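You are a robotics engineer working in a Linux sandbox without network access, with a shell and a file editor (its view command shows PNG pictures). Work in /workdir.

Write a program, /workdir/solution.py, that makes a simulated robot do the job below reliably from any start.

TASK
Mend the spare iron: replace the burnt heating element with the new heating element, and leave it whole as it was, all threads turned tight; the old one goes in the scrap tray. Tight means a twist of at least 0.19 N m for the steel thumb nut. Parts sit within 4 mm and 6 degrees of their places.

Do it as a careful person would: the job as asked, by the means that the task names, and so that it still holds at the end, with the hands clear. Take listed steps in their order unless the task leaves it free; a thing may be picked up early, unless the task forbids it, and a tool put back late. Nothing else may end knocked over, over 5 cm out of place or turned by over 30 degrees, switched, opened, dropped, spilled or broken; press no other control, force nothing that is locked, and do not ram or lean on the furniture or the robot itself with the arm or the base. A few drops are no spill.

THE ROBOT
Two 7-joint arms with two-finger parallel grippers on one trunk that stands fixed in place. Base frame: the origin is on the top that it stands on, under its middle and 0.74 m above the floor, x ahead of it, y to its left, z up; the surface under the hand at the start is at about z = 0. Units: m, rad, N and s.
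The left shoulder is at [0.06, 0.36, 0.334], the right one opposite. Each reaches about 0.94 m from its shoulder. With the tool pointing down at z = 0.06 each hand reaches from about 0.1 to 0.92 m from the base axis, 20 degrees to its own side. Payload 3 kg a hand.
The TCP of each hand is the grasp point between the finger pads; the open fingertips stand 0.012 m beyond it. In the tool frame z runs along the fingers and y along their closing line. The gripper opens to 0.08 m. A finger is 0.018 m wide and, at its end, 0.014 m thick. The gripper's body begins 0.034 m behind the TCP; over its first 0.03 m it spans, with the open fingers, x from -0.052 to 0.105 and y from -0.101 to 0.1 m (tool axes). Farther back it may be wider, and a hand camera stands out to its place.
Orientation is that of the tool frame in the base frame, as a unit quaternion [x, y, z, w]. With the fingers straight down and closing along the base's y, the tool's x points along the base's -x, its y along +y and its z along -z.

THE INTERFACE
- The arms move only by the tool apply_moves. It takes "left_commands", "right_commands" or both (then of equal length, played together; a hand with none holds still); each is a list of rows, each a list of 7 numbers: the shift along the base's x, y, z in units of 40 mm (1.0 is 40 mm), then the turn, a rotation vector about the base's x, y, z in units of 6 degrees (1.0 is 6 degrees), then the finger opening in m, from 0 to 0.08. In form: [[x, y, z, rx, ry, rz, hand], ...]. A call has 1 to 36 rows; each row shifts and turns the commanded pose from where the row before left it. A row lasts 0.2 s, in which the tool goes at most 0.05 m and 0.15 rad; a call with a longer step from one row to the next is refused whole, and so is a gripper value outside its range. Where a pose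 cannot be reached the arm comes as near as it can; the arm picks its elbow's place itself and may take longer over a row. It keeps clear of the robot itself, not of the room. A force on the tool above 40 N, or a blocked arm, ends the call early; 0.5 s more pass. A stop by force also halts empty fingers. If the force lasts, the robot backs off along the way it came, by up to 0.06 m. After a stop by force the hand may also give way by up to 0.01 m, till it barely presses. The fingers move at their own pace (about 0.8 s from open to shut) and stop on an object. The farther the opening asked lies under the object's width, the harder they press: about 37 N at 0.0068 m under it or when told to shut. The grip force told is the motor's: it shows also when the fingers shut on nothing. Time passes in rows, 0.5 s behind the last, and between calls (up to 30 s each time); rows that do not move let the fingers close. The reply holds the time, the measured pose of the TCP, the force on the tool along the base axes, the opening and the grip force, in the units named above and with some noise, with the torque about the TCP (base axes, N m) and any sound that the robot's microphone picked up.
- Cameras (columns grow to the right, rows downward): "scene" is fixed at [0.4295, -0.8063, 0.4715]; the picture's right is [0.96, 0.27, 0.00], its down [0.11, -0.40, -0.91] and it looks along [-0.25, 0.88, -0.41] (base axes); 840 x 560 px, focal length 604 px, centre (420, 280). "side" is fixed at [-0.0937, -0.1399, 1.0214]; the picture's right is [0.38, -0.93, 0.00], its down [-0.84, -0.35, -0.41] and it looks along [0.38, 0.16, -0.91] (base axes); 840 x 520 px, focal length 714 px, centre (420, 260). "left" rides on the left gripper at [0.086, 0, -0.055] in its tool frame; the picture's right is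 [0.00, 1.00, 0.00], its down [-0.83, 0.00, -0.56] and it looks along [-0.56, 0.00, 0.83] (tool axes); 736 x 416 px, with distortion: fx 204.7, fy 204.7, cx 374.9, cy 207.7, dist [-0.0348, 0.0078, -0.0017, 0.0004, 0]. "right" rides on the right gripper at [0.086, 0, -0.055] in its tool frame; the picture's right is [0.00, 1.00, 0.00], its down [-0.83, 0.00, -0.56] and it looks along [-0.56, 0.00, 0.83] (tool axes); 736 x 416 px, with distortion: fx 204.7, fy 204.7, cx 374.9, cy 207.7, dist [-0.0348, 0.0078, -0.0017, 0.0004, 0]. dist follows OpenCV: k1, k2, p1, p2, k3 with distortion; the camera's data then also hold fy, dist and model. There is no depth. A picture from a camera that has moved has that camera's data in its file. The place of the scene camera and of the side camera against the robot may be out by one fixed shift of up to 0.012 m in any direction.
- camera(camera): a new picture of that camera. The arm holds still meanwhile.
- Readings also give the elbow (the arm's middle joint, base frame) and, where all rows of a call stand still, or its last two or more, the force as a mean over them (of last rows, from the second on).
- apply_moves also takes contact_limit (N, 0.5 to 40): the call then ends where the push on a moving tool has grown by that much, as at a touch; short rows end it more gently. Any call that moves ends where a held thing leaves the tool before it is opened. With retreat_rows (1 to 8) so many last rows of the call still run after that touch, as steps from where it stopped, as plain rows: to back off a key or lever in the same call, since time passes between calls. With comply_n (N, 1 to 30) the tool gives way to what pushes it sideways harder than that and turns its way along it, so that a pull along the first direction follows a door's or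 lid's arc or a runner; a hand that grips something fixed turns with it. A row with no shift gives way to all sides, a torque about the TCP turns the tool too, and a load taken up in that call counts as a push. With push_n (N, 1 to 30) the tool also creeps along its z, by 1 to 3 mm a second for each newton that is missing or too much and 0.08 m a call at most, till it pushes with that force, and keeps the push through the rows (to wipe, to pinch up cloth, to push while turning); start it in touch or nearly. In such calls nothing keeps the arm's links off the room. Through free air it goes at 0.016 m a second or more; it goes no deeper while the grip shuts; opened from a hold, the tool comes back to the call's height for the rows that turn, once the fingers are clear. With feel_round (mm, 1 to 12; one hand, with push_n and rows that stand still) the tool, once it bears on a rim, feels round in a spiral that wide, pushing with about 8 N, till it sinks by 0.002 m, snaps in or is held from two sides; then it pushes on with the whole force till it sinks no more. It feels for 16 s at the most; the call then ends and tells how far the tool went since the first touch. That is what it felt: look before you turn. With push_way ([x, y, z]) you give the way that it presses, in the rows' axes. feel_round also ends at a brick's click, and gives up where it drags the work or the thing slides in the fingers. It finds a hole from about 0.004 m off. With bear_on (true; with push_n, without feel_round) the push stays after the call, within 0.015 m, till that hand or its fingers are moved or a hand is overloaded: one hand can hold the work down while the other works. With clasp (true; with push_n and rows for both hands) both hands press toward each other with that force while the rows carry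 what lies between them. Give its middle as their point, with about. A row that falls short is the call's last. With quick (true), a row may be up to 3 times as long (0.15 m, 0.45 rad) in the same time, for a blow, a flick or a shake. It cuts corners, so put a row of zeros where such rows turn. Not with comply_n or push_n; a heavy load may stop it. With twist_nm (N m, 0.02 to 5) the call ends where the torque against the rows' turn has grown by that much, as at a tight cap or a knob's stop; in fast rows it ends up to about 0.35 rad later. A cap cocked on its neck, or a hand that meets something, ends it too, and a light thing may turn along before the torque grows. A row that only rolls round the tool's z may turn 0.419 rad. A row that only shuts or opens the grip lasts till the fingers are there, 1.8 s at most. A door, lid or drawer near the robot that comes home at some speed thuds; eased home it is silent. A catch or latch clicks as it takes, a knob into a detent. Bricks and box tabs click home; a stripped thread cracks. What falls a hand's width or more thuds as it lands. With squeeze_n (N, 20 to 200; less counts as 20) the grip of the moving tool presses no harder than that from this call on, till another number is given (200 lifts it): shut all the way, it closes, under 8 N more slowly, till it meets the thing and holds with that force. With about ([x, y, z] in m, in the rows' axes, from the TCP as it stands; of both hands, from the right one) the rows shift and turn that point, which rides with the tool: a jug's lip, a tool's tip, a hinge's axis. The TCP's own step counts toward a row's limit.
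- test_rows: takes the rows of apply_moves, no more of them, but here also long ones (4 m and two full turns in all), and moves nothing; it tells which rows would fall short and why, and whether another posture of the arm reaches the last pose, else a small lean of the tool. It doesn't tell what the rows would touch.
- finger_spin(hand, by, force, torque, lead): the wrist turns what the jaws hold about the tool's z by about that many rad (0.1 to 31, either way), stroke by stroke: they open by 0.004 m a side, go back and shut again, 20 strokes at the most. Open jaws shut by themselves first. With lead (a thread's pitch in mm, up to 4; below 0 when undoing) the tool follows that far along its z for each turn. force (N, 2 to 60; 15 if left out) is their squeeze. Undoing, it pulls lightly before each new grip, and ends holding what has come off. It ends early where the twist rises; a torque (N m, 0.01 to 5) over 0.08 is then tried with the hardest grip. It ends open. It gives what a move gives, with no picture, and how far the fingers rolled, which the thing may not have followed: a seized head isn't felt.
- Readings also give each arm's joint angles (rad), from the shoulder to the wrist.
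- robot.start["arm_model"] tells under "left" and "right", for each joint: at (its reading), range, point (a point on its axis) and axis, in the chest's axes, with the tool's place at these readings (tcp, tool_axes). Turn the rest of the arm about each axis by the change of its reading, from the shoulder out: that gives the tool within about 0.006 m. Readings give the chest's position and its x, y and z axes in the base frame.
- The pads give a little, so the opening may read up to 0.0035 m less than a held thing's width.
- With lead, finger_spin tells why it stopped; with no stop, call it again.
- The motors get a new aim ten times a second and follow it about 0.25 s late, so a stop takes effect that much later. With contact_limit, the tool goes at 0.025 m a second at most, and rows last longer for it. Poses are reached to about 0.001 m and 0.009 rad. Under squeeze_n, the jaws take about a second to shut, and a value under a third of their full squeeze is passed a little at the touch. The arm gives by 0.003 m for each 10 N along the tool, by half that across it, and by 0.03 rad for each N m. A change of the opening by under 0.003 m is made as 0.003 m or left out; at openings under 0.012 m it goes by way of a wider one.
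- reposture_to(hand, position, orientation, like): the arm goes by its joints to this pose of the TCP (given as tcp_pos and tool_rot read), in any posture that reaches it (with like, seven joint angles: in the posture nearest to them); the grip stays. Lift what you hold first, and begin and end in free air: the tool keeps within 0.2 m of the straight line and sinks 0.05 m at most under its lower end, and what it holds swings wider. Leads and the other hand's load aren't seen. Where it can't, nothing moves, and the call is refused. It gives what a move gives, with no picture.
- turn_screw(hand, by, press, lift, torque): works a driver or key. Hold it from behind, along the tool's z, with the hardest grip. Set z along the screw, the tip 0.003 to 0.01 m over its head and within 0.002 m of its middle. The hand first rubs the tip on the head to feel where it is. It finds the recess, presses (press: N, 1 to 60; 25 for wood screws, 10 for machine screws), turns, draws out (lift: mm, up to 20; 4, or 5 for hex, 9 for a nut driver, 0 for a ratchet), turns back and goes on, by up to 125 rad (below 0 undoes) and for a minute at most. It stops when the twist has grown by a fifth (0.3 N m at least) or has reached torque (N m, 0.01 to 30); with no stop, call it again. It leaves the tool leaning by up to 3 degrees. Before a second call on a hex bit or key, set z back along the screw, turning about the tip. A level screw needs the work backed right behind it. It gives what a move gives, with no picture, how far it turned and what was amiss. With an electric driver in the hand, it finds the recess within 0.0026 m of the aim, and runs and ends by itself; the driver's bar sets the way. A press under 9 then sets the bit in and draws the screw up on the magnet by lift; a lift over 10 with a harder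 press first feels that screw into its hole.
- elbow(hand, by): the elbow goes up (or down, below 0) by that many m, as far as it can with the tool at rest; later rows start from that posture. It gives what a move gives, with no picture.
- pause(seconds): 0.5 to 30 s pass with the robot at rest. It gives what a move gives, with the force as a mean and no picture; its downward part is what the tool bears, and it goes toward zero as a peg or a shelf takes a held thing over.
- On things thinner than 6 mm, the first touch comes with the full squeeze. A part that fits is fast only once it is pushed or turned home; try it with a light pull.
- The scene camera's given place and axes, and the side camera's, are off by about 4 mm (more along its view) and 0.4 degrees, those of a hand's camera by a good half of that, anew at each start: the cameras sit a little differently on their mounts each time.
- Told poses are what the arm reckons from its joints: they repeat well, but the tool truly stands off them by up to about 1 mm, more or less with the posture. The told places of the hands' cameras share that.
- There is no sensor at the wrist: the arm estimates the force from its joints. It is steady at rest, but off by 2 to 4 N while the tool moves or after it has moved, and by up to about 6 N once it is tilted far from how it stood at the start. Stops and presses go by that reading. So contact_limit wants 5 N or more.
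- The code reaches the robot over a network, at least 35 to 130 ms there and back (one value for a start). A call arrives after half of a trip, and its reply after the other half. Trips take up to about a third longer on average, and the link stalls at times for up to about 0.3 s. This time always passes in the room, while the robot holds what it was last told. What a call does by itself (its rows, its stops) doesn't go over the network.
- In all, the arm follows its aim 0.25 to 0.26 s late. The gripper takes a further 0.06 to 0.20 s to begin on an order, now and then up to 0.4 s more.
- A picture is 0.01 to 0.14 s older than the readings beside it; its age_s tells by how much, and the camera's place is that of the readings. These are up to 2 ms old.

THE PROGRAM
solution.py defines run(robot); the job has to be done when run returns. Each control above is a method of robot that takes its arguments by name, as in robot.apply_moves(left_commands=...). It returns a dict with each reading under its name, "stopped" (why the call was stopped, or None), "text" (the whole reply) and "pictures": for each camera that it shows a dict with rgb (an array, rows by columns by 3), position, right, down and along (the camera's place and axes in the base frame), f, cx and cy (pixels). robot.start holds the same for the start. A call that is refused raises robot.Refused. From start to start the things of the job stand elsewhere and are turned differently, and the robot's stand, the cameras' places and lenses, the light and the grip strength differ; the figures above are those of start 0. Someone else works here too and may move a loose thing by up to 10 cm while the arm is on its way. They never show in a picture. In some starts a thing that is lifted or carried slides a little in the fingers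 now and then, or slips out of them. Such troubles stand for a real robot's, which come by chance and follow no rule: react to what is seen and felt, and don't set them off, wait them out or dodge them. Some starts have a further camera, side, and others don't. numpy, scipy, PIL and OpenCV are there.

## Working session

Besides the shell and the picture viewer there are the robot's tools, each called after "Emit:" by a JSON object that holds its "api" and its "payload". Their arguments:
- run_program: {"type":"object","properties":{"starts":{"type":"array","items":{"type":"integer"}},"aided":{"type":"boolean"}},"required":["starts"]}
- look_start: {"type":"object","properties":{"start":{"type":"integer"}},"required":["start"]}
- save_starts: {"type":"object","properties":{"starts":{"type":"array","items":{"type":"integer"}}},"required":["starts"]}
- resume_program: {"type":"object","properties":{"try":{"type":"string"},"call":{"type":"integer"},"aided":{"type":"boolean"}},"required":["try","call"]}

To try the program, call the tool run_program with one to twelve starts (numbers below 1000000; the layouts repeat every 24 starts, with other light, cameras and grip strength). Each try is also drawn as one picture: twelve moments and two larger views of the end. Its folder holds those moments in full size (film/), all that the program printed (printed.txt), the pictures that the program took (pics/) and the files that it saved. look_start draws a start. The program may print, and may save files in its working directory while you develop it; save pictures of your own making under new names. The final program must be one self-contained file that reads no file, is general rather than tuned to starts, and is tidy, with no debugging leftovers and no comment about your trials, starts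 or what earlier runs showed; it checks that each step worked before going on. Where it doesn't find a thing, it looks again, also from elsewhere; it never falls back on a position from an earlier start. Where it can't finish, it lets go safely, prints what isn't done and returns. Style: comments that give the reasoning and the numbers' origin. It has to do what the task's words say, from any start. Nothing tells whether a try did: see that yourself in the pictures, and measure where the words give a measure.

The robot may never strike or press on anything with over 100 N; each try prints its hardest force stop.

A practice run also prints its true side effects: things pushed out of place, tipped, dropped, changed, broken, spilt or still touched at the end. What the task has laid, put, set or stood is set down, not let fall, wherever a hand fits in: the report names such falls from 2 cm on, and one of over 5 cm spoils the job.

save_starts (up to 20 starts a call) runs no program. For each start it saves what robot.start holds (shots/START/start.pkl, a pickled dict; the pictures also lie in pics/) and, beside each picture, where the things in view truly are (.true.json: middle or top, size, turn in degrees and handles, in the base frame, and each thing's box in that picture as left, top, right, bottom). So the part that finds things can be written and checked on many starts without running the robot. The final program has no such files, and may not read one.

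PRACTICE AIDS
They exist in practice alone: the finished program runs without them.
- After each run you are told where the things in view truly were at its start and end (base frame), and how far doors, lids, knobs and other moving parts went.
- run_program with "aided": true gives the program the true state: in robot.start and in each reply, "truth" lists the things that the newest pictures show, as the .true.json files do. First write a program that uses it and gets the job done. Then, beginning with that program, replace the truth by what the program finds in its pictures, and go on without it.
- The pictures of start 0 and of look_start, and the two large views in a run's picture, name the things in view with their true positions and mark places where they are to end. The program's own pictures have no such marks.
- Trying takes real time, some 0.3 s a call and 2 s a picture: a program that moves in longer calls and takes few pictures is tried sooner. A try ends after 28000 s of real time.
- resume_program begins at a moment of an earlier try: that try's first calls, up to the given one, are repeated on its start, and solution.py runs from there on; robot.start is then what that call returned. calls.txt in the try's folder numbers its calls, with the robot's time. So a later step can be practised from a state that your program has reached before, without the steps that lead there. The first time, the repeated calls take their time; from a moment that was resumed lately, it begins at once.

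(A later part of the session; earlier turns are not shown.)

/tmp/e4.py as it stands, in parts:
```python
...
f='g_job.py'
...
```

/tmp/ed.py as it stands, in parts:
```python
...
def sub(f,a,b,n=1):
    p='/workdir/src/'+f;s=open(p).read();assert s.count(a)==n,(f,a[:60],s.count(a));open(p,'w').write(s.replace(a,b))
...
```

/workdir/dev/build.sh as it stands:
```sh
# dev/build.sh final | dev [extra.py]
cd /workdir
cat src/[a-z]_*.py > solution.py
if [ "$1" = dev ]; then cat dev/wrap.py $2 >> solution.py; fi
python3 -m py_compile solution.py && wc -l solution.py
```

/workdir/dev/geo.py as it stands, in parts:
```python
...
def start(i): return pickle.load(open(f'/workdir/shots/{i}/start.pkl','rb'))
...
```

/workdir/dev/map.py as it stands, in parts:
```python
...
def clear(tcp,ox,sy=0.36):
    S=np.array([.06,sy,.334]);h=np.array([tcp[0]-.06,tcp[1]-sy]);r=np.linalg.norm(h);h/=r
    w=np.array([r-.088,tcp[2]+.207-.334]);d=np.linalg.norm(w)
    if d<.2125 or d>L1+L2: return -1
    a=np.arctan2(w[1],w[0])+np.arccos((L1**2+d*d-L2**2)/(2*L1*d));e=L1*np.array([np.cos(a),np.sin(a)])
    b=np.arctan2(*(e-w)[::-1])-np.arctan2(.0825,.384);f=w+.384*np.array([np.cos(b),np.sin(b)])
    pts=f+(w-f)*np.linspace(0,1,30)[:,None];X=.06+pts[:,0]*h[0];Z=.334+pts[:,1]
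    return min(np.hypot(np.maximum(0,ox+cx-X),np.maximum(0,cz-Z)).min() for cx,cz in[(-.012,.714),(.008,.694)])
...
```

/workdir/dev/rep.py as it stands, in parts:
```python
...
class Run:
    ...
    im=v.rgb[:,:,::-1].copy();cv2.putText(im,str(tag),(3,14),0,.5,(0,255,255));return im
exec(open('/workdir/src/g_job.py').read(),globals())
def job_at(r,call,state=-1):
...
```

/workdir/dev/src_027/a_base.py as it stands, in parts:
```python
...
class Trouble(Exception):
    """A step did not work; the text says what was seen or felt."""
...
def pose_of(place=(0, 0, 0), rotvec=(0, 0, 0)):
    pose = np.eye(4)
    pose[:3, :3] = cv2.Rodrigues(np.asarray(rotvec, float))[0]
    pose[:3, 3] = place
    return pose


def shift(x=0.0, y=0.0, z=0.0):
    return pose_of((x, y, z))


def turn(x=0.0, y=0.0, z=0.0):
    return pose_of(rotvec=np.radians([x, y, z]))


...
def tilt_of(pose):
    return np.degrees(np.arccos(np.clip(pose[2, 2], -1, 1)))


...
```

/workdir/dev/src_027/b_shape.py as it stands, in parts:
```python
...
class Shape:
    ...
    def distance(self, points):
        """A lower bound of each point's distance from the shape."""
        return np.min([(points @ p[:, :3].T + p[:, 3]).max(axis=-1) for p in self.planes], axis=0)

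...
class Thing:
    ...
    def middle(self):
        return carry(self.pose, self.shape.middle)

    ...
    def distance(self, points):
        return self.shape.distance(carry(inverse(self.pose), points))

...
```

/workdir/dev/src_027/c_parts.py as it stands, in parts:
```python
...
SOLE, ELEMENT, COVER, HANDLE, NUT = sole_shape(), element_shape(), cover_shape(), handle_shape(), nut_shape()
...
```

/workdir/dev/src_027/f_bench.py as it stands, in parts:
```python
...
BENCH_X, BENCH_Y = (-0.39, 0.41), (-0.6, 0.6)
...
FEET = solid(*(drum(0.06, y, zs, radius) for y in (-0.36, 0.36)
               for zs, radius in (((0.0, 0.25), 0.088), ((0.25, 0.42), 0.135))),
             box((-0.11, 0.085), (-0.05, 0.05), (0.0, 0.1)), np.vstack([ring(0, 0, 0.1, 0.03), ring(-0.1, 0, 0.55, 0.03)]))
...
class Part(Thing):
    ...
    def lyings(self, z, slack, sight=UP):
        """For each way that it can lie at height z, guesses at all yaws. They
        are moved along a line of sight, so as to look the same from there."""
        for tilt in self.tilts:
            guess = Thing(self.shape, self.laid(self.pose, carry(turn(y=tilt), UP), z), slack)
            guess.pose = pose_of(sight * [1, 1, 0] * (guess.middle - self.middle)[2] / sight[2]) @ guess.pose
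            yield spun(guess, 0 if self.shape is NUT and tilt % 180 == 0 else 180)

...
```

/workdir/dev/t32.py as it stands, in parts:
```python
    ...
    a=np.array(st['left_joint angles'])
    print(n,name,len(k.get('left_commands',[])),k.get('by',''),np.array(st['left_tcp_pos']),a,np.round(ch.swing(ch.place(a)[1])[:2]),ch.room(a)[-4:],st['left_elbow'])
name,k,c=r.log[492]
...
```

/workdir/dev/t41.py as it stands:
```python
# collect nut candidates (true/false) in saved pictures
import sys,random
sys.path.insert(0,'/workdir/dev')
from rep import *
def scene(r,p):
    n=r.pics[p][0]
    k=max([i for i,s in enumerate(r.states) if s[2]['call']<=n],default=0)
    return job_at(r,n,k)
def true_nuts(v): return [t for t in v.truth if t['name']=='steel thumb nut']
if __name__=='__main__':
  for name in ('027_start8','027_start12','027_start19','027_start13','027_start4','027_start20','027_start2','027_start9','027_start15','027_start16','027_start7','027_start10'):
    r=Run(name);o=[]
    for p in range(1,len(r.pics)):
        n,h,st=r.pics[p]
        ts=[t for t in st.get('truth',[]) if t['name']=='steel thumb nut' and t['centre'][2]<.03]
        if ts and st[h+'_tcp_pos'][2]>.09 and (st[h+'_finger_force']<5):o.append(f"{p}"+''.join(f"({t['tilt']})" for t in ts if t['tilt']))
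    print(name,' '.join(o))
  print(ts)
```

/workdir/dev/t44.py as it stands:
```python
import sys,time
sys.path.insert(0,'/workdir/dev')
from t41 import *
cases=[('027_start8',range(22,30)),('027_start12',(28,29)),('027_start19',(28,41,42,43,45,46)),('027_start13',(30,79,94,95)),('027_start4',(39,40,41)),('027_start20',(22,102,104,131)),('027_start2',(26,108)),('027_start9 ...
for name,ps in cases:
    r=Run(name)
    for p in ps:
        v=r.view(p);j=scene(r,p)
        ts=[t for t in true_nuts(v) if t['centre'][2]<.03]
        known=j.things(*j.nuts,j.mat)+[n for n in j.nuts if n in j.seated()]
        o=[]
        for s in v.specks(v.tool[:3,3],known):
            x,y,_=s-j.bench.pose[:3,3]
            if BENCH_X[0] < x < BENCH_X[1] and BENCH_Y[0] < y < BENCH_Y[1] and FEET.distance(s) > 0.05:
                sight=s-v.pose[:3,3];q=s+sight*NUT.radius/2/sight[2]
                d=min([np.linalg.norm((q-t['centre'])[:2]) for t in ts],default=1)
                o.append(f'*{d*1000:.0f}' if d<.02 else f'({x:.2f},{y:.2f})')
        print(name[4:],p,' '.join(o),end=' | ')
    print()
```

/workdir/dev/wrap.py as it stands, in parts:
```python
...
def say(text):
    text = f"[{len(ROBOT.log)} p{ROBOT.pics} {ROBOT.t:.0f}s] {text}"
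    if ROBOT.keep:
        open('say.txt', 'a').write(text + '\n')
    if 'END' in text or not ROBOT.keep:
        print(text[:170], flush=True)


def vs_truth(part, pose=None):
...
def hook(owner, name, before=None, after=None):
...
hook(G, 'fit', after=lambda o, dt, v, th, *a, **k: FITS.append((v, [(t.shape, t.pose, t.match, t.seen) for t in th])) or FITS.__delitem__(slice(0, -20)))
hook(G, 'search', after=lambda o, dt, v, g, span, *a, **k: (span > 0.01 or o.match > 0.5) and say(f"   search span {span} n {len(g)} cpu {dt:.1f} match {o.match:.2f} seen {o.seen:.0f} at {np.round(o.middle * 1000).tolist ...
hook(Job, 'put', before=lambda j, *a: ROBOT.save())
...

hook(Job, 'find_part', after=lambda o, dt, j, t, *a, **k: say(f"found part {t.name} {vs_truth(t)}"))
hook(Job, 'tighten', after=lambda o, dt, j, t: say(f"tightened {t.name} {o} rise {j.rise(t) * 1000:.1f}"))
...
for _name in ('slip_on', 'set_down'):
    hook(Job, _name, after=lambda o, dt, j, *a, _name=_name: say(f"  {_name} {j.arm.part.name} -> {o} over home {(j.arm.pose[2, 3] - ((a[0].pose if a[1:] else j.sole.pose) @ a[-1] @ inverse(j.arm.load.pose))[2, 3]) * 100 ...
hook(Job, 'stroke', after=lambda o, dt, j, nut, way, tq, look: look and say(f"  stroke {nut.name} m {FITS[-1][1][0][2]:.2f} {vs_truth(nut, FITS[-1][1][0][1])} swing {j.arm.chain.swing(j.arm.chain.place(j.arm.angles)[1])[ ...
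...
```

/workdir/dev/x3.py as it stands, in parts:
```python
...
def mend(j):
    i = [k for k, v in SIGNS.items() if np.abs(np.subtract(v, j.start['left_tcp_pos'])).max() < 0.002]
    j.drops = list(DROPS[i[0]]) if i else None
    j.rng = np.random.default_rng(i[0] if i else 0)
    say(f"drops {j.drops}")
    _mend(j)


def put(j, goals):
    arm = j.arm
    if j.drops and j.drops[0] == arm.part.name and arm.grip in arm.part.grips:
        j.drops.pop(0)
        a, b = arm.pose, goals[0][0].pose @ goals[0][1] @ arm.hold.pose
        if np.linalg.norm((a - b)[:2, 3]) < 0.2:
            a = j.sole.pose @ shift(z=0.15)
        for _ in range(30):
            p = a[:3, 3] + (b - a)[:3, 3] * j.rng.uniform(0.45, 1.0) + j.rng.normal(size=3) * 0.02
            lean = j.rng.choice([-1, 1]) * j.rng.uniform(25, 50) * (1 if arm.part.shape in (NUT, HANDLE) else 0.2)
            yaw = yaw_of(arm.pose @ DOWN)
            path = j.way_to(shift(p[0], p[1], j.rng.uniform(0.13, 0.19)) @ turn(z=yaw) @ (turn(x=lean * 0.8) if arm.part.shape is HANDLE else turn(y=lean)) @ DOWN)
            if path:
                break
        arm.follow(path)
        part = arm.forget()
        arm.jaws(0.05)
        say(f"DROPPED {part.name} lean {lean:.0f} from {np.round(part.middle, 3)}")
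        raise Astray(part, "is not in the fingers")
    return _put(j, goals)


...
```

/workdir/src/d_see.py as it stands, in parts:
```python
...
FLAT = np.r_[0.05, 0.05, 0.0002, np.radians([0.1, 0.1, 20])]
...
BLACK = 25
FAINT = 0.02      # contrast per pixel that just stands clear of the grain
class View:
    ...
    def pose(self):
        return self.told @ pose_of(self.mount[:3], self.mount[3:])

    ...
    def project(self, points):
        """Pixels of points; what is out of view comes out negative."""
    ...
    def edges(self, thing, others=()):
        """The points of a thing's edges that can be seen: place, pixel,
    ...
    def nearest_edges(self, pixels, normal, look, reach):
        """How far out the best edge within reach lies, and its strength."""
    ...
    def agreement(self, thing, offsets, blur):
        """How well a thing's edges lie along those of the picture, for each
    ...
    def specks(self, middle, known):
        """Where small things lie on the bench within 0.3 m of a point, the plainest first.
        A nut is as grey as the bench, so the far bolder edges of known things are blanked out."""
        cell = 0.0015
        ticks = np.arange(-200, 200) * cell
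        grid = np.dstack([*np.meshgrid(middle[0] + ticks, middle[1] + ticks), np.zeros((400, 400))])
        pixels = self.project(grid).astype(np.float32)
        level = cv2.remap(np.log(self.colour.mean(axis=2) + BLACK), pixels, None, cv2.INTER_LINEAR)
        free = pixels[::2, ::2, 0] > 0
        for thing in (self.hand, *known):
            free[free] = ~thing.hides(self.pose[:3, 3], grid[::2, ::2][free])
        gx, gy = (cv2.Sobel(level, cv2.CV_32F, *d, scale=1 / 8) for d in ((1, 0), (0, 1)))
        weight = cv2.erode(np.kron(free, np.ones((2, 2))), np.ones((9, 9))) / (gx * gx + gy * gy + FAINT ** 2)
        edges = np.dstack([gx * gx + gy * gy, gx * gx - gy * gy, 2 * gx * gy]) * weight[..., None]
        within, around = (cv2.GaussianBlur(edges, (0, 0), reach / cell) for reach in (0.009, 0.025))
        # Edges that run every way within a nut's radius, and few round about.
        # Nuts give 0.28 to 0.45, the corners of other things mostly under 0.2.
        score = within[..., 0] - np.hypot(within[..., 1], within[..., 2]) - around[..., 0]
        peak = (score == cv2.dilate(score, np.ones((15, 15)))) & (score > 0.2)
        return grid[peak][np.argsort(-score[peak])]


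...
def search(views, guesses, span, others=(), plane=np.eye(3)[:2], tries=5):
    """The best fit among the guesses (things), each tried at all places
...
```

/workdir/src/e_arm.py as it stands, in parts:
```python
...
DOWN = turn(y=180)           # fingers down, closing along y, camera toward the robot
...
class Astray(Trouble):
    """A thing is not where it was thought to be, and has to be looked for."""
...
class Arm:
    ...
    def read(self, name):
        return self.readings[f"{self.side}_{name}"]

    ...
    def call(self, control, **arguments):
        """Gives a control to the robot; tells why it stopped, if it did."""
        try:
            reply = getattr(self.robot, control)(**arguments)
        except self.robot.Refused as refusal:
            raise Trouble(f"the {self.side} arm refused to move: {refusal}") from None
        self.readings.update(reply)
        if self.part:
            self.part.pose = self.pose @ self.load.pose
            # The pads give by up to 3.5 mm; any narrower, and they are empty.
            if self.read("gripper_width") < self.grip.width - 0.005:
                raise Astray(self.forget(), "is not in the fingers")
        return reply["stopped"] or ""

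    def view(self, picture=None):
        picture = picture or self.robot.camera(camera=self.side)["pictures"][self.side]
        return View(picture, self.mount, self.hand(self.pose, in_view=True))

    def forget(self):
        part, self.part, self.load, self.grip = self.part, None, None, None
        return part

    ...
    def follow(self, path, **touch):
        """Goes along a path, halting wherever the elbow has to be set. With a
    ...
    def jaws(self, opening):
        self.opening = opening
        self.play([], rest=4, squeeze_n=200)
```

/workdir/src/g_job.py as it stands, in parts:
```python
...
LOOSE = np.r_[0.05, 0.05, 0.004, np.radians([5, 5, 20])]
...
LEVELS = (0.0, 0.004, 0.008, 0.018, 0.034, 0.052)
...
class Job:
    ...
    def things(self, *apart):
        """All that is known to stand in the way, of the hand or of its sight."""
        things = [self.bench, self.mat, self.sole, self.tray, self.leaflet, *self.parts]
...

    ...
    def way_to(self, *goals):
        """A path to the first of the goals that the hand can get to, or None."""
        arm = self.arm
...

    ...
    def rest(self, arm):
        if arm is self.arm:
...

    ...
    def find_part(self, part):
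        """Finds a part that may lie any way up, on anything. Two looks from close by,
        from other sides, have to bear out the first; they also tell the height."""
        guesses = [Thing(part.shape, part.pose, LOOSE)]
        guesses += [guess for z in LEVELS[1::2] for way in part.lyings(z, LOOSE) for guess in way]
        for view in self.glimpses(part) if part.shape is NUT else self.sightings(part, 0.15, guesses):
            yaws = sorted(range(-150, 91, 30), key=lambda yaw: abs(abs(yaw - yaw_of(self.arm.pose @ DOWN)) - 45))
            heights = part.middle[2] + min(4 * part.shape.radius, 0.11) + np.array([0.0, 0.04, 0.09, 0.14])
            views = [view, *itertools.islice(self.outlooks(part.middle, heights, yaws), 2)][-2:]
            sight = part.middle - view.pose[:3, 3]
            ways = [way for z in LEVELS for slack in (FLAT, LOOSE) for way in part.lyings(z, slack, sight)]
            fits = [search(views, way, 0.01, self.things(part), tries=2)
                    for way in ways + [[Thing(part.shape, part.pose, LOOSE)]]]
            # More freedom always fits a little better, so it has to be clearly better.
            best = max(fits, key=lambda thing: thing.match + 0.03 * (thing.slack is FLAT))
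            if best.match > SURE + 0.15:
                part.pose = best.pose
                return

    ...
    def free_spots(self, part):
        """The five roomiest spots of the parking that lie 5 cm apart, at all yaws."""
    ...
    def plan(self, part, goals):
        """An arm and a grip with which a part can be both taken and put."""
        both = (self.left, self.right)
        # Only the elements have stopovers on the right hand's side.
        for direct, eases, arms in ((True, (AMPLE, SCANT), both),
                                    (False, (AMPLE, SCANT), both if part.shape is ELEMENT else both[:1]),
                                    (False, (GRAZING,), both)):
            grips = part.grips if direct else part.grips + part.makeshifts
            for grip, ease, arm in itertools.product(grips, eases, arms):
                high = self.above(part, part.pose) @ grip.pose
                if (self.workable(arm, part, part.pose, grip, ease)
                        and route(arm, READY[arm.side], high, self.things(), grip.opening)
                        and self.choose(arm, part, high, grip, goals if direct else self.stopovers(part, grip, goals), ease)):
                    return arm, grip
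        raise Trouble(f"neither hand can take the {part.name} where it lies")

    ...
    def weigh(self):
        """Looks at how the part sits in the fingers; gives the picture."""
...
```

```bash
cd /workdir; cat > dev/t45.py <<'E'
import sys,time
sys.path.insert(0,'/workdir/dev')
from t41 import *
def verify(j,part,views,speck,eye):
    sight=speck-eye
    part.pose=pose_of(speck+sight*part.shape.radius/2/sight[2]-part.shape.middle)
    ways=[way for z in LEVELS for slack in (FLAT,LOOSE) for way in part.lyings(z,slack,sight)]
    fits=[search(views,way,0.012,j.things(*j.nuts),tries=2) for way in ways]
    best=max(fits,key=lambda t:t.match+.03*(t.slack is FLAT))
    per=[]
    for v in views:
        pts,px,nm,look,ln=v.edges(best,j.things(*j.nuts))
        if not len(pts):per.append((0,0));continue
        off,s=v.nearest_edges(px,nm,look,2);w=s**4/(s**4+FAINT**4)*np.exp(-(off/1.2)**2)
        per.append((np.sum(w*ln)/ln.sum(),v.agreement(best,np.zeros((1,3)),1.0)[0]))
    cls={t:max(f.match for f in fits if abs(tilt_of(f.pose)-t)<15) for t in (0,58,90,180)}
    return f"m {best.match:.2f} seen {best.seen:.0f} z {best.middle[2]*1000:.0f} tilt {tilt_of(best.pose):.0f} per {np.round(per,2).tolist()} cls {np.round(list(cls.values()),2)}"
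if __name__=='__main__':
  for name,ps in (('027_start8',(24,26)),('027_start8',(22,23)),('027_start12',(28,29)),('027_start19',(43,45)),('027_start13',(94,95))):
    r=Run(name);vs=[r.view(p) for p in ps];j=scene(r,ps[0]);t=[t for t in true_nuts(vs[1]) if t['centre'][2]<.03 and t['centre'][1]<.2][0]
    eye=vs[0].pose[:3,3];c=np.array(t['centre']);s=c-(c-eye)*c[2]/(c-eye)[2]
    print('TRUE',name,ps,t['tilt'],verify(j,j.nuts[0],vs,s,eye),flush=True)
  for name in ('027_start8','027_start13','027_start15','027_start19'):
    r=Run(name);j=scene(r,12)
    for p in range(2,10):
        vs=[r.view(p),r.view(p+1)]
        for s in vs[0].specks(vs[0].tool[:3,3],j.things(j.mat)):
            x,y,_=s-j.bench.pose[:3,3]
            if BENCH_X[0] < x < BENCH_X[1] and BENCH_Y[0] < y < BENCH_Y[1] and FEET.distance(s) > 0.05 and all(v.project(s)[0]>0 and np.linalg.norm(v.pose[:3,3]-s)<.36 for v in vs):
                print('false',name,p,f'({x:.2f},{y:.2f})',verify(j,j.nuts[0],vs,s,vs[0].pose[:3,3]),flush=True)
E
OMP_NUM_THREADS=1 python3 dev/t45.py
```

```text
TRUE 027_start8 (24, 26) 90 m 0.62 seen 302 z 17 tilt 90 per [[0.58, 0.27], [0.69, 0.43]] cls [0.56 0.58 0.65 0.51]
TRUE 027_start8 (22, 23) 90 m 0.56 seen 227 z 16 tilt 58 per [[0.65, 0.34], [0.53, 0.15]] cls [0.54 0.58 0.53 0.52]
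TRUE 027_start12 (28, 29) 90 m 0.62 seen 217 z 21 tilt 90 per [[0.63, 0.24], [0.67, 0.24]] cls [0.63 0.6  0.62 0.59]
TRUE 027_start19 (43, 45) 0 m 0.79 seen 308 z 9 tilt 3 per [[0.77, 0.49], [0.86, 0.53]] cls [0.79 0.56 0.56 0.52]
TRUE 027_start13 (94, 95) 0 m 0.68 seen 337 z 12 tilt 0 per [[0.73, 0.55], [0.66, 0.43]] cls [0.68 0.58 0.46 0.45]
false 027_start8 3 (-0.08,-0.13) m 0.39 seen 138 z 46 tilt 58 per [[0.33, 0.3], [0.85, 0.2]] cls [0.34 0.39 0.35 0.38]
false 027_start8 9 (-0.01,-0.18) m 0.54 seen 318 z 13 tilt 96 per [[0.59, 0.39], [0.53, 0.39]] cls [0.37 0.39 0.54 0.33]
false 027_start13 3 (-0.08,-0.13) m 0.36 seen 122 z 46 tilt 58 per [[0.36, 0.24], [0.75, 0.1]] cls [0.29 0.36 0.34 0.34]
false 027_start15 3 (-0.07,-0.13) m 0.38 seen 132 z 30 tilt 58 per [[0.36, 0.19], [0.67, 0.15]] cls [0.3  0.38 0.36 0.35]
false 027_start15 7 (-0.03,-0.25) m 0.41 seen 429 z 64 tilt 58 per [[0.39, 0.14], [0.45, 0.38]] cls [0.36 0.42 0.37 0.37]
false 027_start19 2 (0.03,-0.17) m 0.50 seen 250 z 65 tilt 90 per [[0.52, 0.25], [0.51, 0.22]] cls [0.45 0.49 0.51 0.42]
false 027_start19 3 (-0.07,-0.13) m 0.38 seen 132 z 30 tilt 58 per [[0.35, 0.19], [0.69, 0.07]] cls [0.3  0.38 0.35 0.35]
false 027_start19 9 (0.03,-0.17) m 0.49 seen 340 z 46 tilt 58 per [[0.54, 0.36], [0.48, 0.1]] cls [0.46 0.5  0.45 0.43]
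```

```bash
cd /workdir; for s in 2 9 20 15 16 7 13 19; do echo "-- $s"; grep -h -e SLID -e 'slip_on.*False' -e 'set_down.*False' runs/027_start$s/say.txt | sed -E 's/ p[0-9]+ [0-9]+s//; s/, / /g; s/ at \[[^]]*\]//; s/ +/ /g; s/weigh //' | cut -c1-150 | head -8; done; echo; for s in 2 9 20 15 16 7 13; do grep -h 'slip_on' runs/027_start$s/say.txt | sed -E 's/.*slip_on //; s/ tilt.*//; s/over home//' | tr '\n' ';'; echo " stops $(grep -c 'contact_limit.*STOP=stopped' runs/027_start$s/say.txt)"; done
```

```text
-- 2
[317] new element SLID m 0.86 c 0.86 s 1150 w 0.0144 slid [-0.2 -0.1 1.5] [0.1 -3.6 -0.1] yaw 0.5 tilt 4.0 ERR [-0.3 1.2 0.6] 0.5 Ttilt 4
-- 9
[196] cover SLID m 0.72 c 0.72 s 1036 w 0.0307 slid [0.3 0.3 6.9] [-0.0 0.3 -2.2] yaw 2.4 tilt 0.2 ERR [-0.6 1.2 0.6] 0.4
[252] new element SLID m 0.70 c 0.70 s 941 w 0.0696 slid [-2.1 -0.1 1.2] [-1.9 4.9 -1.2] yaw -86.4 tilt 0.1 ERR [2.1 -0.0 1.1] -0.4
[254] new element SLID m 0.59 c 0.59/0.59 s 961 w 0.0696 slid [-2.1 0.3 1.3] [-1.2 1.9 -1.5] yaw 0.2 tilt 2.7 ERR [0.1 2.1 0.1] 0.2 Ttilt 2
[272] new element SLID m 0.67 c 0.67 s 1143 w 0.0144 slid [-0.6 0.8 -0.6] [1.1 2.8 0.4] yaw -0.7 tilt 0.8 ERR [-0.2 1.7 1.5] 0.3
[307] cover SLID m 0.74 c 0.74 s 1057 w 0.0311 slid [-0.6 -0.1 0.1] [-0.4 -0.2 0.3] yaw -15.1 tilt 0.4 ERR [0.2 0.2 0.2] -0.1
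-- 20
[265] new element SLID m 0.75 c 0.75 s 1185 w 0.0148 slid [0.5 0.3 -5.1] [-0.3 0.7 -0.2] yaw -115.8 tilt 4.6 ERR [1.2 0.7 1.1] 0.2 Ttilt 4
[344] new element SLID m 0.83 c 0.83 s 1134 w 0.0146 slid [-0.4 0.3 1.6] [-0.2 -6.0 0.3] yaw -0.2 tilt 5.8 ERR [-0.3 1.0 0.9] -0.2 Ttilt 6
-- 15
[290] new element SLID m 0.77 c 0.77 s 1118 w 0.0146 slid [-1.9 0.0 1.1] [1.9 -7.7 0.3] yaw -105.5 tilt 1.0 ERR [1.0 -1.5 0.8] 0.5
[298] slip_on new element -> False over home 141.1 tilt 0
-- 16
[231] burnt element SLID m 0.91 c 0.91 s 1120 w 0.0145 slid [-0.3 -0.1 0.4] [0.1 -2.2 -0.0] yaw 0.9 tilt 1.9 ERR [-0.6 1.4 1.2] -0.1 Ttilt 2
[266] new element SLID m 0.84 c 0.84 s 1172 w 0.0145 slid [-5.1 0.1 -1.2] [0.2 4.1 0.1] yaw -72.4 tilt 0.7 ERR [0.4 -1.0 1.4] 0.6
[492] rear nut SLID m 0.86 c 0.86 s 299 w 0.0242 slid [-0.2 -0.3 3.8] [0.4 0.2 2.0] yaw -2.0 tilt 0.6 ERR [0.4 -0.5 -0.4]
-- 7
[360] new element SLID m 0.78 c 0.78 s 1106 w 0.0144 slid [-5.6 0.1 -0.6] [2.0 4.1 0.7] yaw -84.4 tilt 0.6 ERR [1.3 -0.2 0.4] -0.4
-- 13
[323] cover SLID m 0.72 c 0.72 s 1075 w 0.0312 slid [-0.1 0.1 -0.2] [-0.5 -0.1 0.0] yaw -45.0 tilt 0.2 ERR [0.9 1.4 0.3] -0.0
-- 19

new element -> True  -0.1;cover -> True  -0.3;handle -> True  -0.4;front nut -> True  -0.5;rear nut -> True  -0.3; stops 8
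new element -> True  -0.2;cover -> True  -0.6;handle -> True  -0.8;front nut -> True  -0.4;rear nut -> True  -0.4; stops 9
new element -> True  -0.3;cover -> True  -0.3;handle -> True  -0.9;front nut -> True  -0.3;rear nut -> True  -0.2; stops 9
new element -> False  141.1;new element -> True  0.7;cover -> True  0.1;handle -> True  -0.2;front nut -> True  0.1;rear nut -> True  -0.9; stops 9
new element -> True  -0.3;cover -> True  -0.2;handle -> True  -0.1;front nut -> True  -0.2;rear nut -> True  0.1; stops 7
new element -> True  -0.4;cover -> True  -0.5;handle -> True  -0.5; stops 8
new element -> True  -0.5;cover -> True  -0.5;handle -> True  -0.2; stops 5
```

```bash
cd /workdir; python3 - <<'E'
import sys;sys.path.insert(0,'dev')
from ed import *
sub('d_see.py','''        level = cv2.remap(np.log(self.colour.mean(axis=2) + BLACK), pixels, None, cv2.INTER_LINEAR)
        free = pixels[::2, ::2, 0] > 0
''','''        colour = np.log(cv2.remap(self.colour, pixels, None, cv2.INTER_LINEAR) + BLACK)
        level, free = colour.mean(axis=2), pixels[::2, ::2, 0] > 0
        # The spare part board is not looked for, but its wood is yellower than the rest.
        yellow = colour[::2, ::2, 1] - colour[::2, ::2, 2]
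        free &= yellow < np.median(yellow[free]) + 0.18
''')
sub('g_job.py','fits = [search(views, way, 0.01,','fits = [search(views, way, 0.012,')
sub('g_job.py','''raise Trouble(f"neither hand can take the {part.name} where it lies")''','''raise Astray(part, "can be taken by neither hand as it seems to lie")''')
E
OMP_NUM_THREADS=1 python3 dev/t44.py; sed -n 1,200p dev/dry.py | cut -c1-220 | head -70
```

```text
start8 22 *5 | start8 23 *2 | start8 24 *6 | start8 25 *1 | start8 26 *2 | start8 27 (-0.08,0.12) (-0.07,0.03) | start8 28 *6 | start8 29 *7 | 
start12 28 *1 | start12 29 *2 | 
start19 28 (0.16,-0.24) | start19 41 *4 | start19 42 *8 (0.28,0.34) | start19 43 *1 | start19 45 *1 | start19 46 *8 | 
start13 30  | start13 79 *7 | start13 94 *4 *7 | start13 95 *2 (-0.08,-0.13) | 
start4 39  | start4 40  | start4 41  | 
start20 22  | start20 102 (-0.07,-0.13) | start20 104  | start20 131 *3 | 
start2 26 *4 | start2 108 *3 | 
start9 24  | start9 102  | 
start15 28  | start15 110  | 
start16 26  | start16 104  | 
start7 23  | start7 110  | 
start10 26  | start10 54 (0.14,0.18) | start10 85 (0.12,-0.14) | 
import sys,glob,time,traceback
sys.path.insert(0,'/workdir/dev')
from geo import start,things
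exec(''.join(open(f).read() for f in sorted(glob.glob('/workdir/src/[a-z]_*.py'))),globals())
T=lambda t:pose_of((*t['centre'][:2],0))@turn(z=t['yaw']+90)
def jac(c,q):
    tool,p,a=c.place(q);return tool,np.hstack([np.cross(a,tool[:3,3]-p),a]).T
def reach(c,angles,pose):
    low=np.array([-2.86,-1.73,-2.86,.1,-2.86,-.58,c.low[6]]);high=np.array([2.86,1.73,2.86,3.04,2.86,3.12,c.high[6]])
    for _ in range(15):
        tool,J=jac(c,angles);gap=pose_gap(tool,pose)
        if np.abs(gap).max()<0.0005: return angles
        for _ in range(2):
            step=J.T@np.linalg.solve(J@J.T+1e-4*np.eye(6),gap)
            stuck=(angles+step<low)|(angles+step>high)
            if not stuck.any():break
            J[:,stuck]=0
        angles=angles+step.clip(-.3,.3)
VERB=False
def WHY(s,h,c,q,P):
    r=getattr(s.job,h).chain.room(q);s.worst=np.minimum(getattr(s,'worst',r),r);a,b,_=c.swing(c.place(q)[1])
    if VERB and (r[8]+MAST_ROOM<0.088 or r[7]+HEADROOM<0.078 or a<3 or r[9]<-.003 or r[10]<-.003) and getattr(s,'lastn',0)!=s.n:
        s.lastn=s.n
        print('   ',s.n,h,P[:3,3].round(3),'yaw',round(yaw_of(P@DOWN)),'tilt',round(180-tilt_of(P)),'sh %.0f tall %.0f mast %.0f head %.0f swing %.0f/%.0f'%(r[9]*1000,r[10]*1000,1000*(r[8]+MAST_ROOM),1000*(r[7]+HEADROOM)
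class Fake:
    class Refused(Exception):pass
    def __init__(s,i):
        s.start=start(i);s.st={k:v for k,v in s.start.items() if k not in('pictures','arm_model')}
        s.ch={h:Chain(s.start['arm_model'][h],np.array(s.start['chest position']),[]) for h in('left','right')}
        s.q={h:np.array(s.st[h+'_joint angles']) for h in s.ch}; s.spins=[];s.mast=1;s.rows=0;s.n=0;s.head=1;s.el=0;s.rp=0;s.drift=0;s.low=99
        for h in s.ch: s.upd(h)
    def upd(s,h):
        P=s.ch[h].place(s.q[h])[0];s.st[h+'_tcp_pos']=P[:3,3].tolist();s.st[h+'_tool_rot']=Rotation.from_matrix(P[:3,:3]).as_quat().tolist();s.st[h+'_joint angles']=s.q[h].tolist()
        s.st['stopped']=None;return dict(s.st)
    def apply_moves(s,**k):
        h='left' if 'left_commands' in k else 'right';rows=k[h+'_commands'];assert 0<len(rows)<=36,len(rows)
        c=s.ch[h];P=c.place(s.q[h])[0];s.n+=1
        for r in rows:
            r=np.array(r);d=np.r_[r[:3]*.04,np.radians(r[3:6]*6)];assert np.linalg.norm(d[:3])<=.05 and np.linalg.norm(d[3:])<=.15,d
            P=nudged(P,d,P[:3,3]);q=reach(c,s.q[h],P);s.rows+=1
            if q is None: print('    short',h,P[:3,3].round(3),round(yaw_of(P)),s.q[h].round(2));break
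            s.q[h]=q
            if s.n>2:
                WHY(s,h,c,q,P);s.mast=min(s.mast,c.room(q)[8]+MAST_ROOM);s.head=min(s.head,c.room(q)[7]+HEADROOM);a,b,_=c.swing(c.place(q)[1]);s.drift=max(s.drift,abs(a-b));s.low=min(s.low,a)
        s.st[h+'_gripper_width']=max(rows[-1][6],max([a.grip.width for a in(s.job.left,s.job.right) if a.part and a.side==h]+[0]))
        return s.upd(h)
    def elbow(s,hand,by):
        s.el+=1;c=s.ch[hand];P,p,_=c.place(s.q[hand]);w=c.swing(p)[1]
        qs=[q for q in (c.posture(P,s.q[hand],extra=e) for e in np.arange(-18,19,1.5) if w+e>0) if q is not None]
        s.q[hand]=min(qs,key=lambda q:abs(c.place(q)[1][3,2]-p[3,2]-by));return s.upd(hand)
    def reposture_to(s,hand,position,orientation,like):
        s.rp+=1;s.q[hand]=np.array(like);return s.upd(hand)
    def finger_spin(s,hand,by,**k):
        c=s.ch[hand];P=c.place(s.q[hand])[0]
        for k in np.linspace(0,1,12): s.q[hand]=reach(c,s.q[hand],P@pose_of(rotvec=k*by*UP))
        s.spins.append(round(abs(by),1))
        r=s.upd(hand);r['stopped']=None if len(s.spins)%5<3 else 'it has come off' if by<0 else 'torque asked for'
        if by>0: s.job.nuts[int(P[1,3]<s.job.sole.pose[1,3])].pose[2,3]=0
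        return r#;return r
    def camera(s,camera): return {'pictures':{camera:s.start['pictures'][camera]}}
def make(i,moved={}):
    th=things(i);R=Fake(i);j=R.job=Job(R)
    tr={'mat':pose_of(np.array([*th['iron cover']['centre'][:2],0])-[0,.003,0]),'scrap tray':T(th['scrap tray']),'leaflet':T(th['spare iron leaflet']),
        'new element':T(th['heating element'])@shift(z=0.008)@j.new.upright}
    for k,v in moved.items(): tr[k]=v(tr[k])
    def find(thing,*a,**k): thing.pose=tr[thing.name];return j.arm.view()
    def find_part(part):
        if part.name in tr: part.pose=tr.pop(part.name);return
        t=tilt_of(part.pose);up=part.pose[2,:3]
        if part.shape is NUT: part.pose=part.pose@turn(z=np.degrees(np.arctan2(up[1],up[0])));up=part.pose[2,:3]
```

```bash
cd /workdir/dev; export OMP_NUM_THREADS=1; (V=1 python3 dry.py $(seq 0 11) > d1.txt 2>&1 &); V=1 timeout 560 python3 dry.py $(seq 12 23) > d2.txt 2>&1; sleep 15; cat d1.txt d2.txt | cut -c1-190
```

```text
0 r:l0 f:l0 h:l0 c:l0 b:l0 n:r5(9s) [0>0] n:l0 c:l0 h:l0 f:l0 f:l0 r:l0 r:l0 f:l0 ok cpu 35 el 39 rp 10 low 10 joint 0.01 room [3, 1, 49, 46] spin 2.0
1 r:l0 f:l0 h:l0 c:l0 b:l0 n:l0 c:l0 h:l0 f:l0 f:l0 r:l0 r:l0 f:l0 ok cpu 20 el 31 rp 4 low 10 joint 0.08 room [1, 0, 23, 23] spin 1.8
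2 r:l0 f:l0 h:l0 c:l0 b:l0 n:r19 [0>0] n:l0 c:l0 h:l0 f:l0 f:l0 r:l0 r:l0 f:l0 ok cpu 26 el 26 rp 10 low 10 joint 0.04 room [2, 4, 46, 32] spin 2.0
3 r:l0 f:l0 h:l0 c:l0 b:l0 n:r0 c:l0 h:l0 f:l0 f:l0 r:l0 r:l0 f:l0 ok cpu 20 el 35 rp 10 low 10 joint 0.08 room [1, 2, 23, 39] spin 2.0
4 r:l0 f:l1 h:l0 c:l0 b:l0 n:r0 c:l0 h:l0 f:l1 f:l0 r:l0 r:l0 f:l0 ok cpu 18 el 30 rp 10 low 10 joint 0.05 room [1, 2, 49, 33] spin 2.0
5 r:l0 f:l0 h:l0 c:l0 b:l0 n:r0 c:l0 h:l0 f:l0 f:l0 r:l0 r:l0 f:l0 ok cpu 22 el 38 rp 10 low 10 joint 0.08 room [0, 0, 31, 27] spin 2.0
6 r:l0 f:l0 h:l0 c:l0 b:l0 n:r0 c:l0 h:l0 f:l0 f:l0 r:l0 r:l0 f:l0 ok cpu 22 el 37 rp 10 low 8 joint 0.06 room [1, 3, 45, 40] spin 2.0
7 r:l0 f:l0 h:l0 c:l0 b:l0 n:r10 [0>0] n:r0 c:l0 h:l0 f:l0 f:l0 r:l0 r:l0 f:l0 ok cpu 25 el 40 rp 10 low 10 joint 0.03 room [1, 0, 1, 30] spin 2.0
8 r:l0 f:l0 h:l0 c:l0 b:l0 n:r0 c:l0 h:l0 f:l0 f:l0 r:l0 r:l0 f:l0 ok cpu 20 el 41 rp 10 low 10 joint 0.06 room [5, 2, 23, 25] spin 1.8
9 r:l0 f:l0 h:l0 c:l0 b:l0 n:r16(4s) [0>0] n:r0 c:l0 h:l0 f:l0 f:l0 r:l0 r:l0 f:l0 ok cpu 26 el 42 rp 10 low 10 joint 0.03 room [1, 1, 23, 41] spin 2.0
10 r:l0 f:l0 h:l0 c:l0 b:l0 n:l0 c:l0 h:l0 f:l0 f:l0 r:l0 r:l0 f:l0 ok cpu 19 el 40 rp 4 low 10 joint 0.06 room [2, 1, 23, 36] spin 1.8
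11 r:l0 f:l0 h:l0 c:l0 b:l0 n:r0 c:l0 h:l0 f:l0 f:l0 r:l0 r:l0 f:l0 ok cpu 19 el 43 rp 10 low 10 joint 0.03 room [6, -1, 23, 41] spin 2.0
12 r:l0 f:l0 h:l0 c:l0 b:l0 n:r0 c:l0 h:l0 f:l0 f:l0 r:l0 r:l0 f:l0 ok cpu 20 el 28 rp 10 low 10 joint 0.06 room [3, 9, 49, 38] spin 2.0
13 r:l0 f:l0 h:l0 c:l0 b:l0 n:l0 c:l0 h:l0 f:l0 f:l0 r:l0 r:l0 f:l0 ok cpu 18 el 36 rp 4 low 10 joint 0.10 room [6, 0, 29, 37] spin 2.0
14 r:l0 f:l0 h:l0 c:l0 b:l0 n:l0 c:l0 h:l0 f:l0 f:l0 r:l0 r:l0 f:l0 ok cpu 20 el 23 rp 4 low 10 joint 0.08 room [1, 0, 9, 11] spin 2.0
15 r:l0 f:l0 h:l0 c:l0 b:l0 n:r0 c:l0 h:l0 f:l0 f:l0 r:l0 r:l0 f:l0 ok cpu 29 el 30 rp 10 low 10 joint 0.03 room [-1, 3, 46, 14] spin 1.8
16 r:l0 f:l0 h:l0 c:l0 b:l0 n:r0 c:l0 h:l0 f:l0 f:l0 r:l0 r:l0 f:l0 ok cpu 24 el 37 rp 10 low 8 joint 0.06 room [1, 1, 45, 64] spin 2.0
17 r:l0 f:l0 h:l0 c:l0 b:l0 n:r16 [0>0] n:l0 c:l0 h:l0 f:l0 f:l0 r:l0 r:l0 f:l0 ok cpu 24 el 38 rp 10 low 10 joint 0.04 room [-2, 1, 46, 31] spin 2.0
18 r:l0 f:l0 h:l0 c:l0 b:l0 n:r0 c:l0 h:l0 f:l0 f:l0 r:l0 r:l0 f:l0 ok cpu 19 el 36 rp 10 low 10 joint 0.02 room [-1, 2, 75, 12] spin 2.0
19 r:l0 f:l0 h:l0 c:l0 b:l0 n:r0 c:l0 h:l0 f:l0 f:l0 r:l0 r:l0 f:l0 ok cpu 17 el 26 rp 10 low 10 joint 0.05 room [4, 0, 49, 9] spin 2.0
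20 r:l0 f:l0 h:l0 c:l0 b:l0 n:r1 [0>0] n:r0 c:l0 h:l0 f:l0 f:l0 r:l0 r:l0 f:l0 ok cpu 27 el 44 rp 10 low 10 joint 0.03 room [1, 0, 30, 44] spin 2.0
21 r:l0 f:l0 h:l0 c:l0 b:l0 n:r2(3s) c:l0 h:l0 f:l0 f:l0 r:l0 r:l0 f:l0 ok cpu 28 el 40 rp 10 low 10 joint 0.03 room [6, 2, 49, 8] spin 2.0
22 r:l0 f:l0 h:l0 c:l0 b:l0 n:r1(5s) [0>0] n:r0 c:l0 h:l0 f:l0 f:l0 r:l0 r:l0 f:l0 ok cpu 31 el 34 rp 10 low 10 joint 0.02 room [0, 0, 30, 45] spin 1.8
23 r:l0 f:l0 h:l0 c:l0 b:l0 n:r0 c:l0 h:l0 f:l0 f:l0 r:l0 r:l0 f:l0 ok cpu 19 el 31 rp 10 low 10 joint 0.07 room [4, 3, 30, 48] spin 2.0
```

```bash
cd /workdir; cat > dev/x4.py <<'E'


# ---- practice only: let nuts go in mid-air, to try finding and standing up fallen ones
DROPS = {4: ['rear nut'] * 4 + ['front nut'] * 3,
         8: ['rear nut'] * 4 + ['front nut'] * 3 + ['handle'],
         10: ['rear nut'] * 3 + ['front nut'] * 3 + ['handle'],
         12: ['rear nut'] * 4 + ['front nut'] * 3}
SIGNS = {4: [0.4626, 0.1467, 0.3244], 8: [0.4107, -0.001, 0.2985], 10: [0.4095, 0.0338, 0.3283], 12: [0.3984, 0.0996, 0.405]}
_put, _mend, _bring = Job.put, Job.mend, Job.bring


def mend(j):
    i = [k for k, v in SIGNS.items() if np.abs(np.subtract(v, j.start['left_tcp_pos'])).max() < 0.002]
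    j.drops = list(DROPS[i[0]]) if i else None
    j.rng = np.random.default_rng(100 + i[0] if i else 0)
    if i:
        j.patience = 30
    say(f"drops {j.drops}")
    _mend(j)


def put(j, goals):
    arm = j.arm
    if j.drops and j.drops[0] == arm.part.name and arm.grip in arm.part.grips:
        j.drops.pop(0)
        j.weigh()
        spots = j.free_spots(arm.part)
        for _ in range(30):
            p = (j.bench.pose @ spots[j.rng.integers(16)])[:3, 3]
            lean = j.rng.uniform(25, 50) * j.rng.choice([-1, 1])
            yaw = j.rng.uniform(-120, 30)
            z = j.rng.uniform(0.04, 0.08) if arm.part.shape is NUT else 0.15
            path = j.way_to(shift(p[0], p[1], z) @ turn(z=yaw) @ (turn(x=lean * 0.8) if arm.part.shape is HANDLE else turn(y=lean)) @ DOWN)
            if path:
                break
        arm.follow(path)
        part = arm.forget()
        arm.jaws(0.06)
        say(f"DROPPED {part.name} lean {lean:.0f} from {np.round(part.middle, 3)}")
        raise Astray(part, "is not in the fingers")
    return _put(j, goals)


def bring(j, part, goals, near):
    try:
        _bring(j, part, goals, near)
    except Astray:
        raise
    if j.drops and part.name == j.drops[0]:
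        j.drops = [d for d in j.drops if d != part.name]


Job.put, Job.mend, Job.bring = put, mend, bring
E
sed -i "s/(span > 0.01 or o.match > 0.5)/(span > 0.012)/" dev/wrap.py
python3 - <<'E'
p='/workdir/dev/wrap.py';s=open(p).read()
s=s.replace('''hook(Job, 'find_part', after=''','''SEARCHES = []
hook(G, 'search', after=lambda o, dt, v, g, span, *a, **k: span == 0.012 and SEARCHES.append((len(v), o)))


def classes():
    out = ' '.join(f"{t}:{max([o.match for n, o in SEARCHES if abs(tilt_of(o.pose) - t) < 15], default=0):.2f}" for t in (0, 58, 90, 180))
    SEARCHES.clear()
    return out


_glimpses = Job.glimpses


def glimpses(j, nut):
    for view in _glimpses(j, nut):
        SEARCHES.clear()
        say(f"   speck {vs_truth(nut)}")
        yield view
        say(f"   rejected {classes()}")


Job.glimpses = glimpses
hook(Job, 'find_part', after=''').replace('''say(f"found part {t.name} {vs_truth(t)}")''','''say(f"found part {t.name} {classes()} {vs_truth(t)}")''')
open(p,'w').write(s)
E
sh dev/build.sh dev dev/x4.py
```

```text
1895 solution.py
```

```bash
cd /workdir; rm -rf dev/src_028; cp -r src dev/src_028
```

```text
(no output)
```

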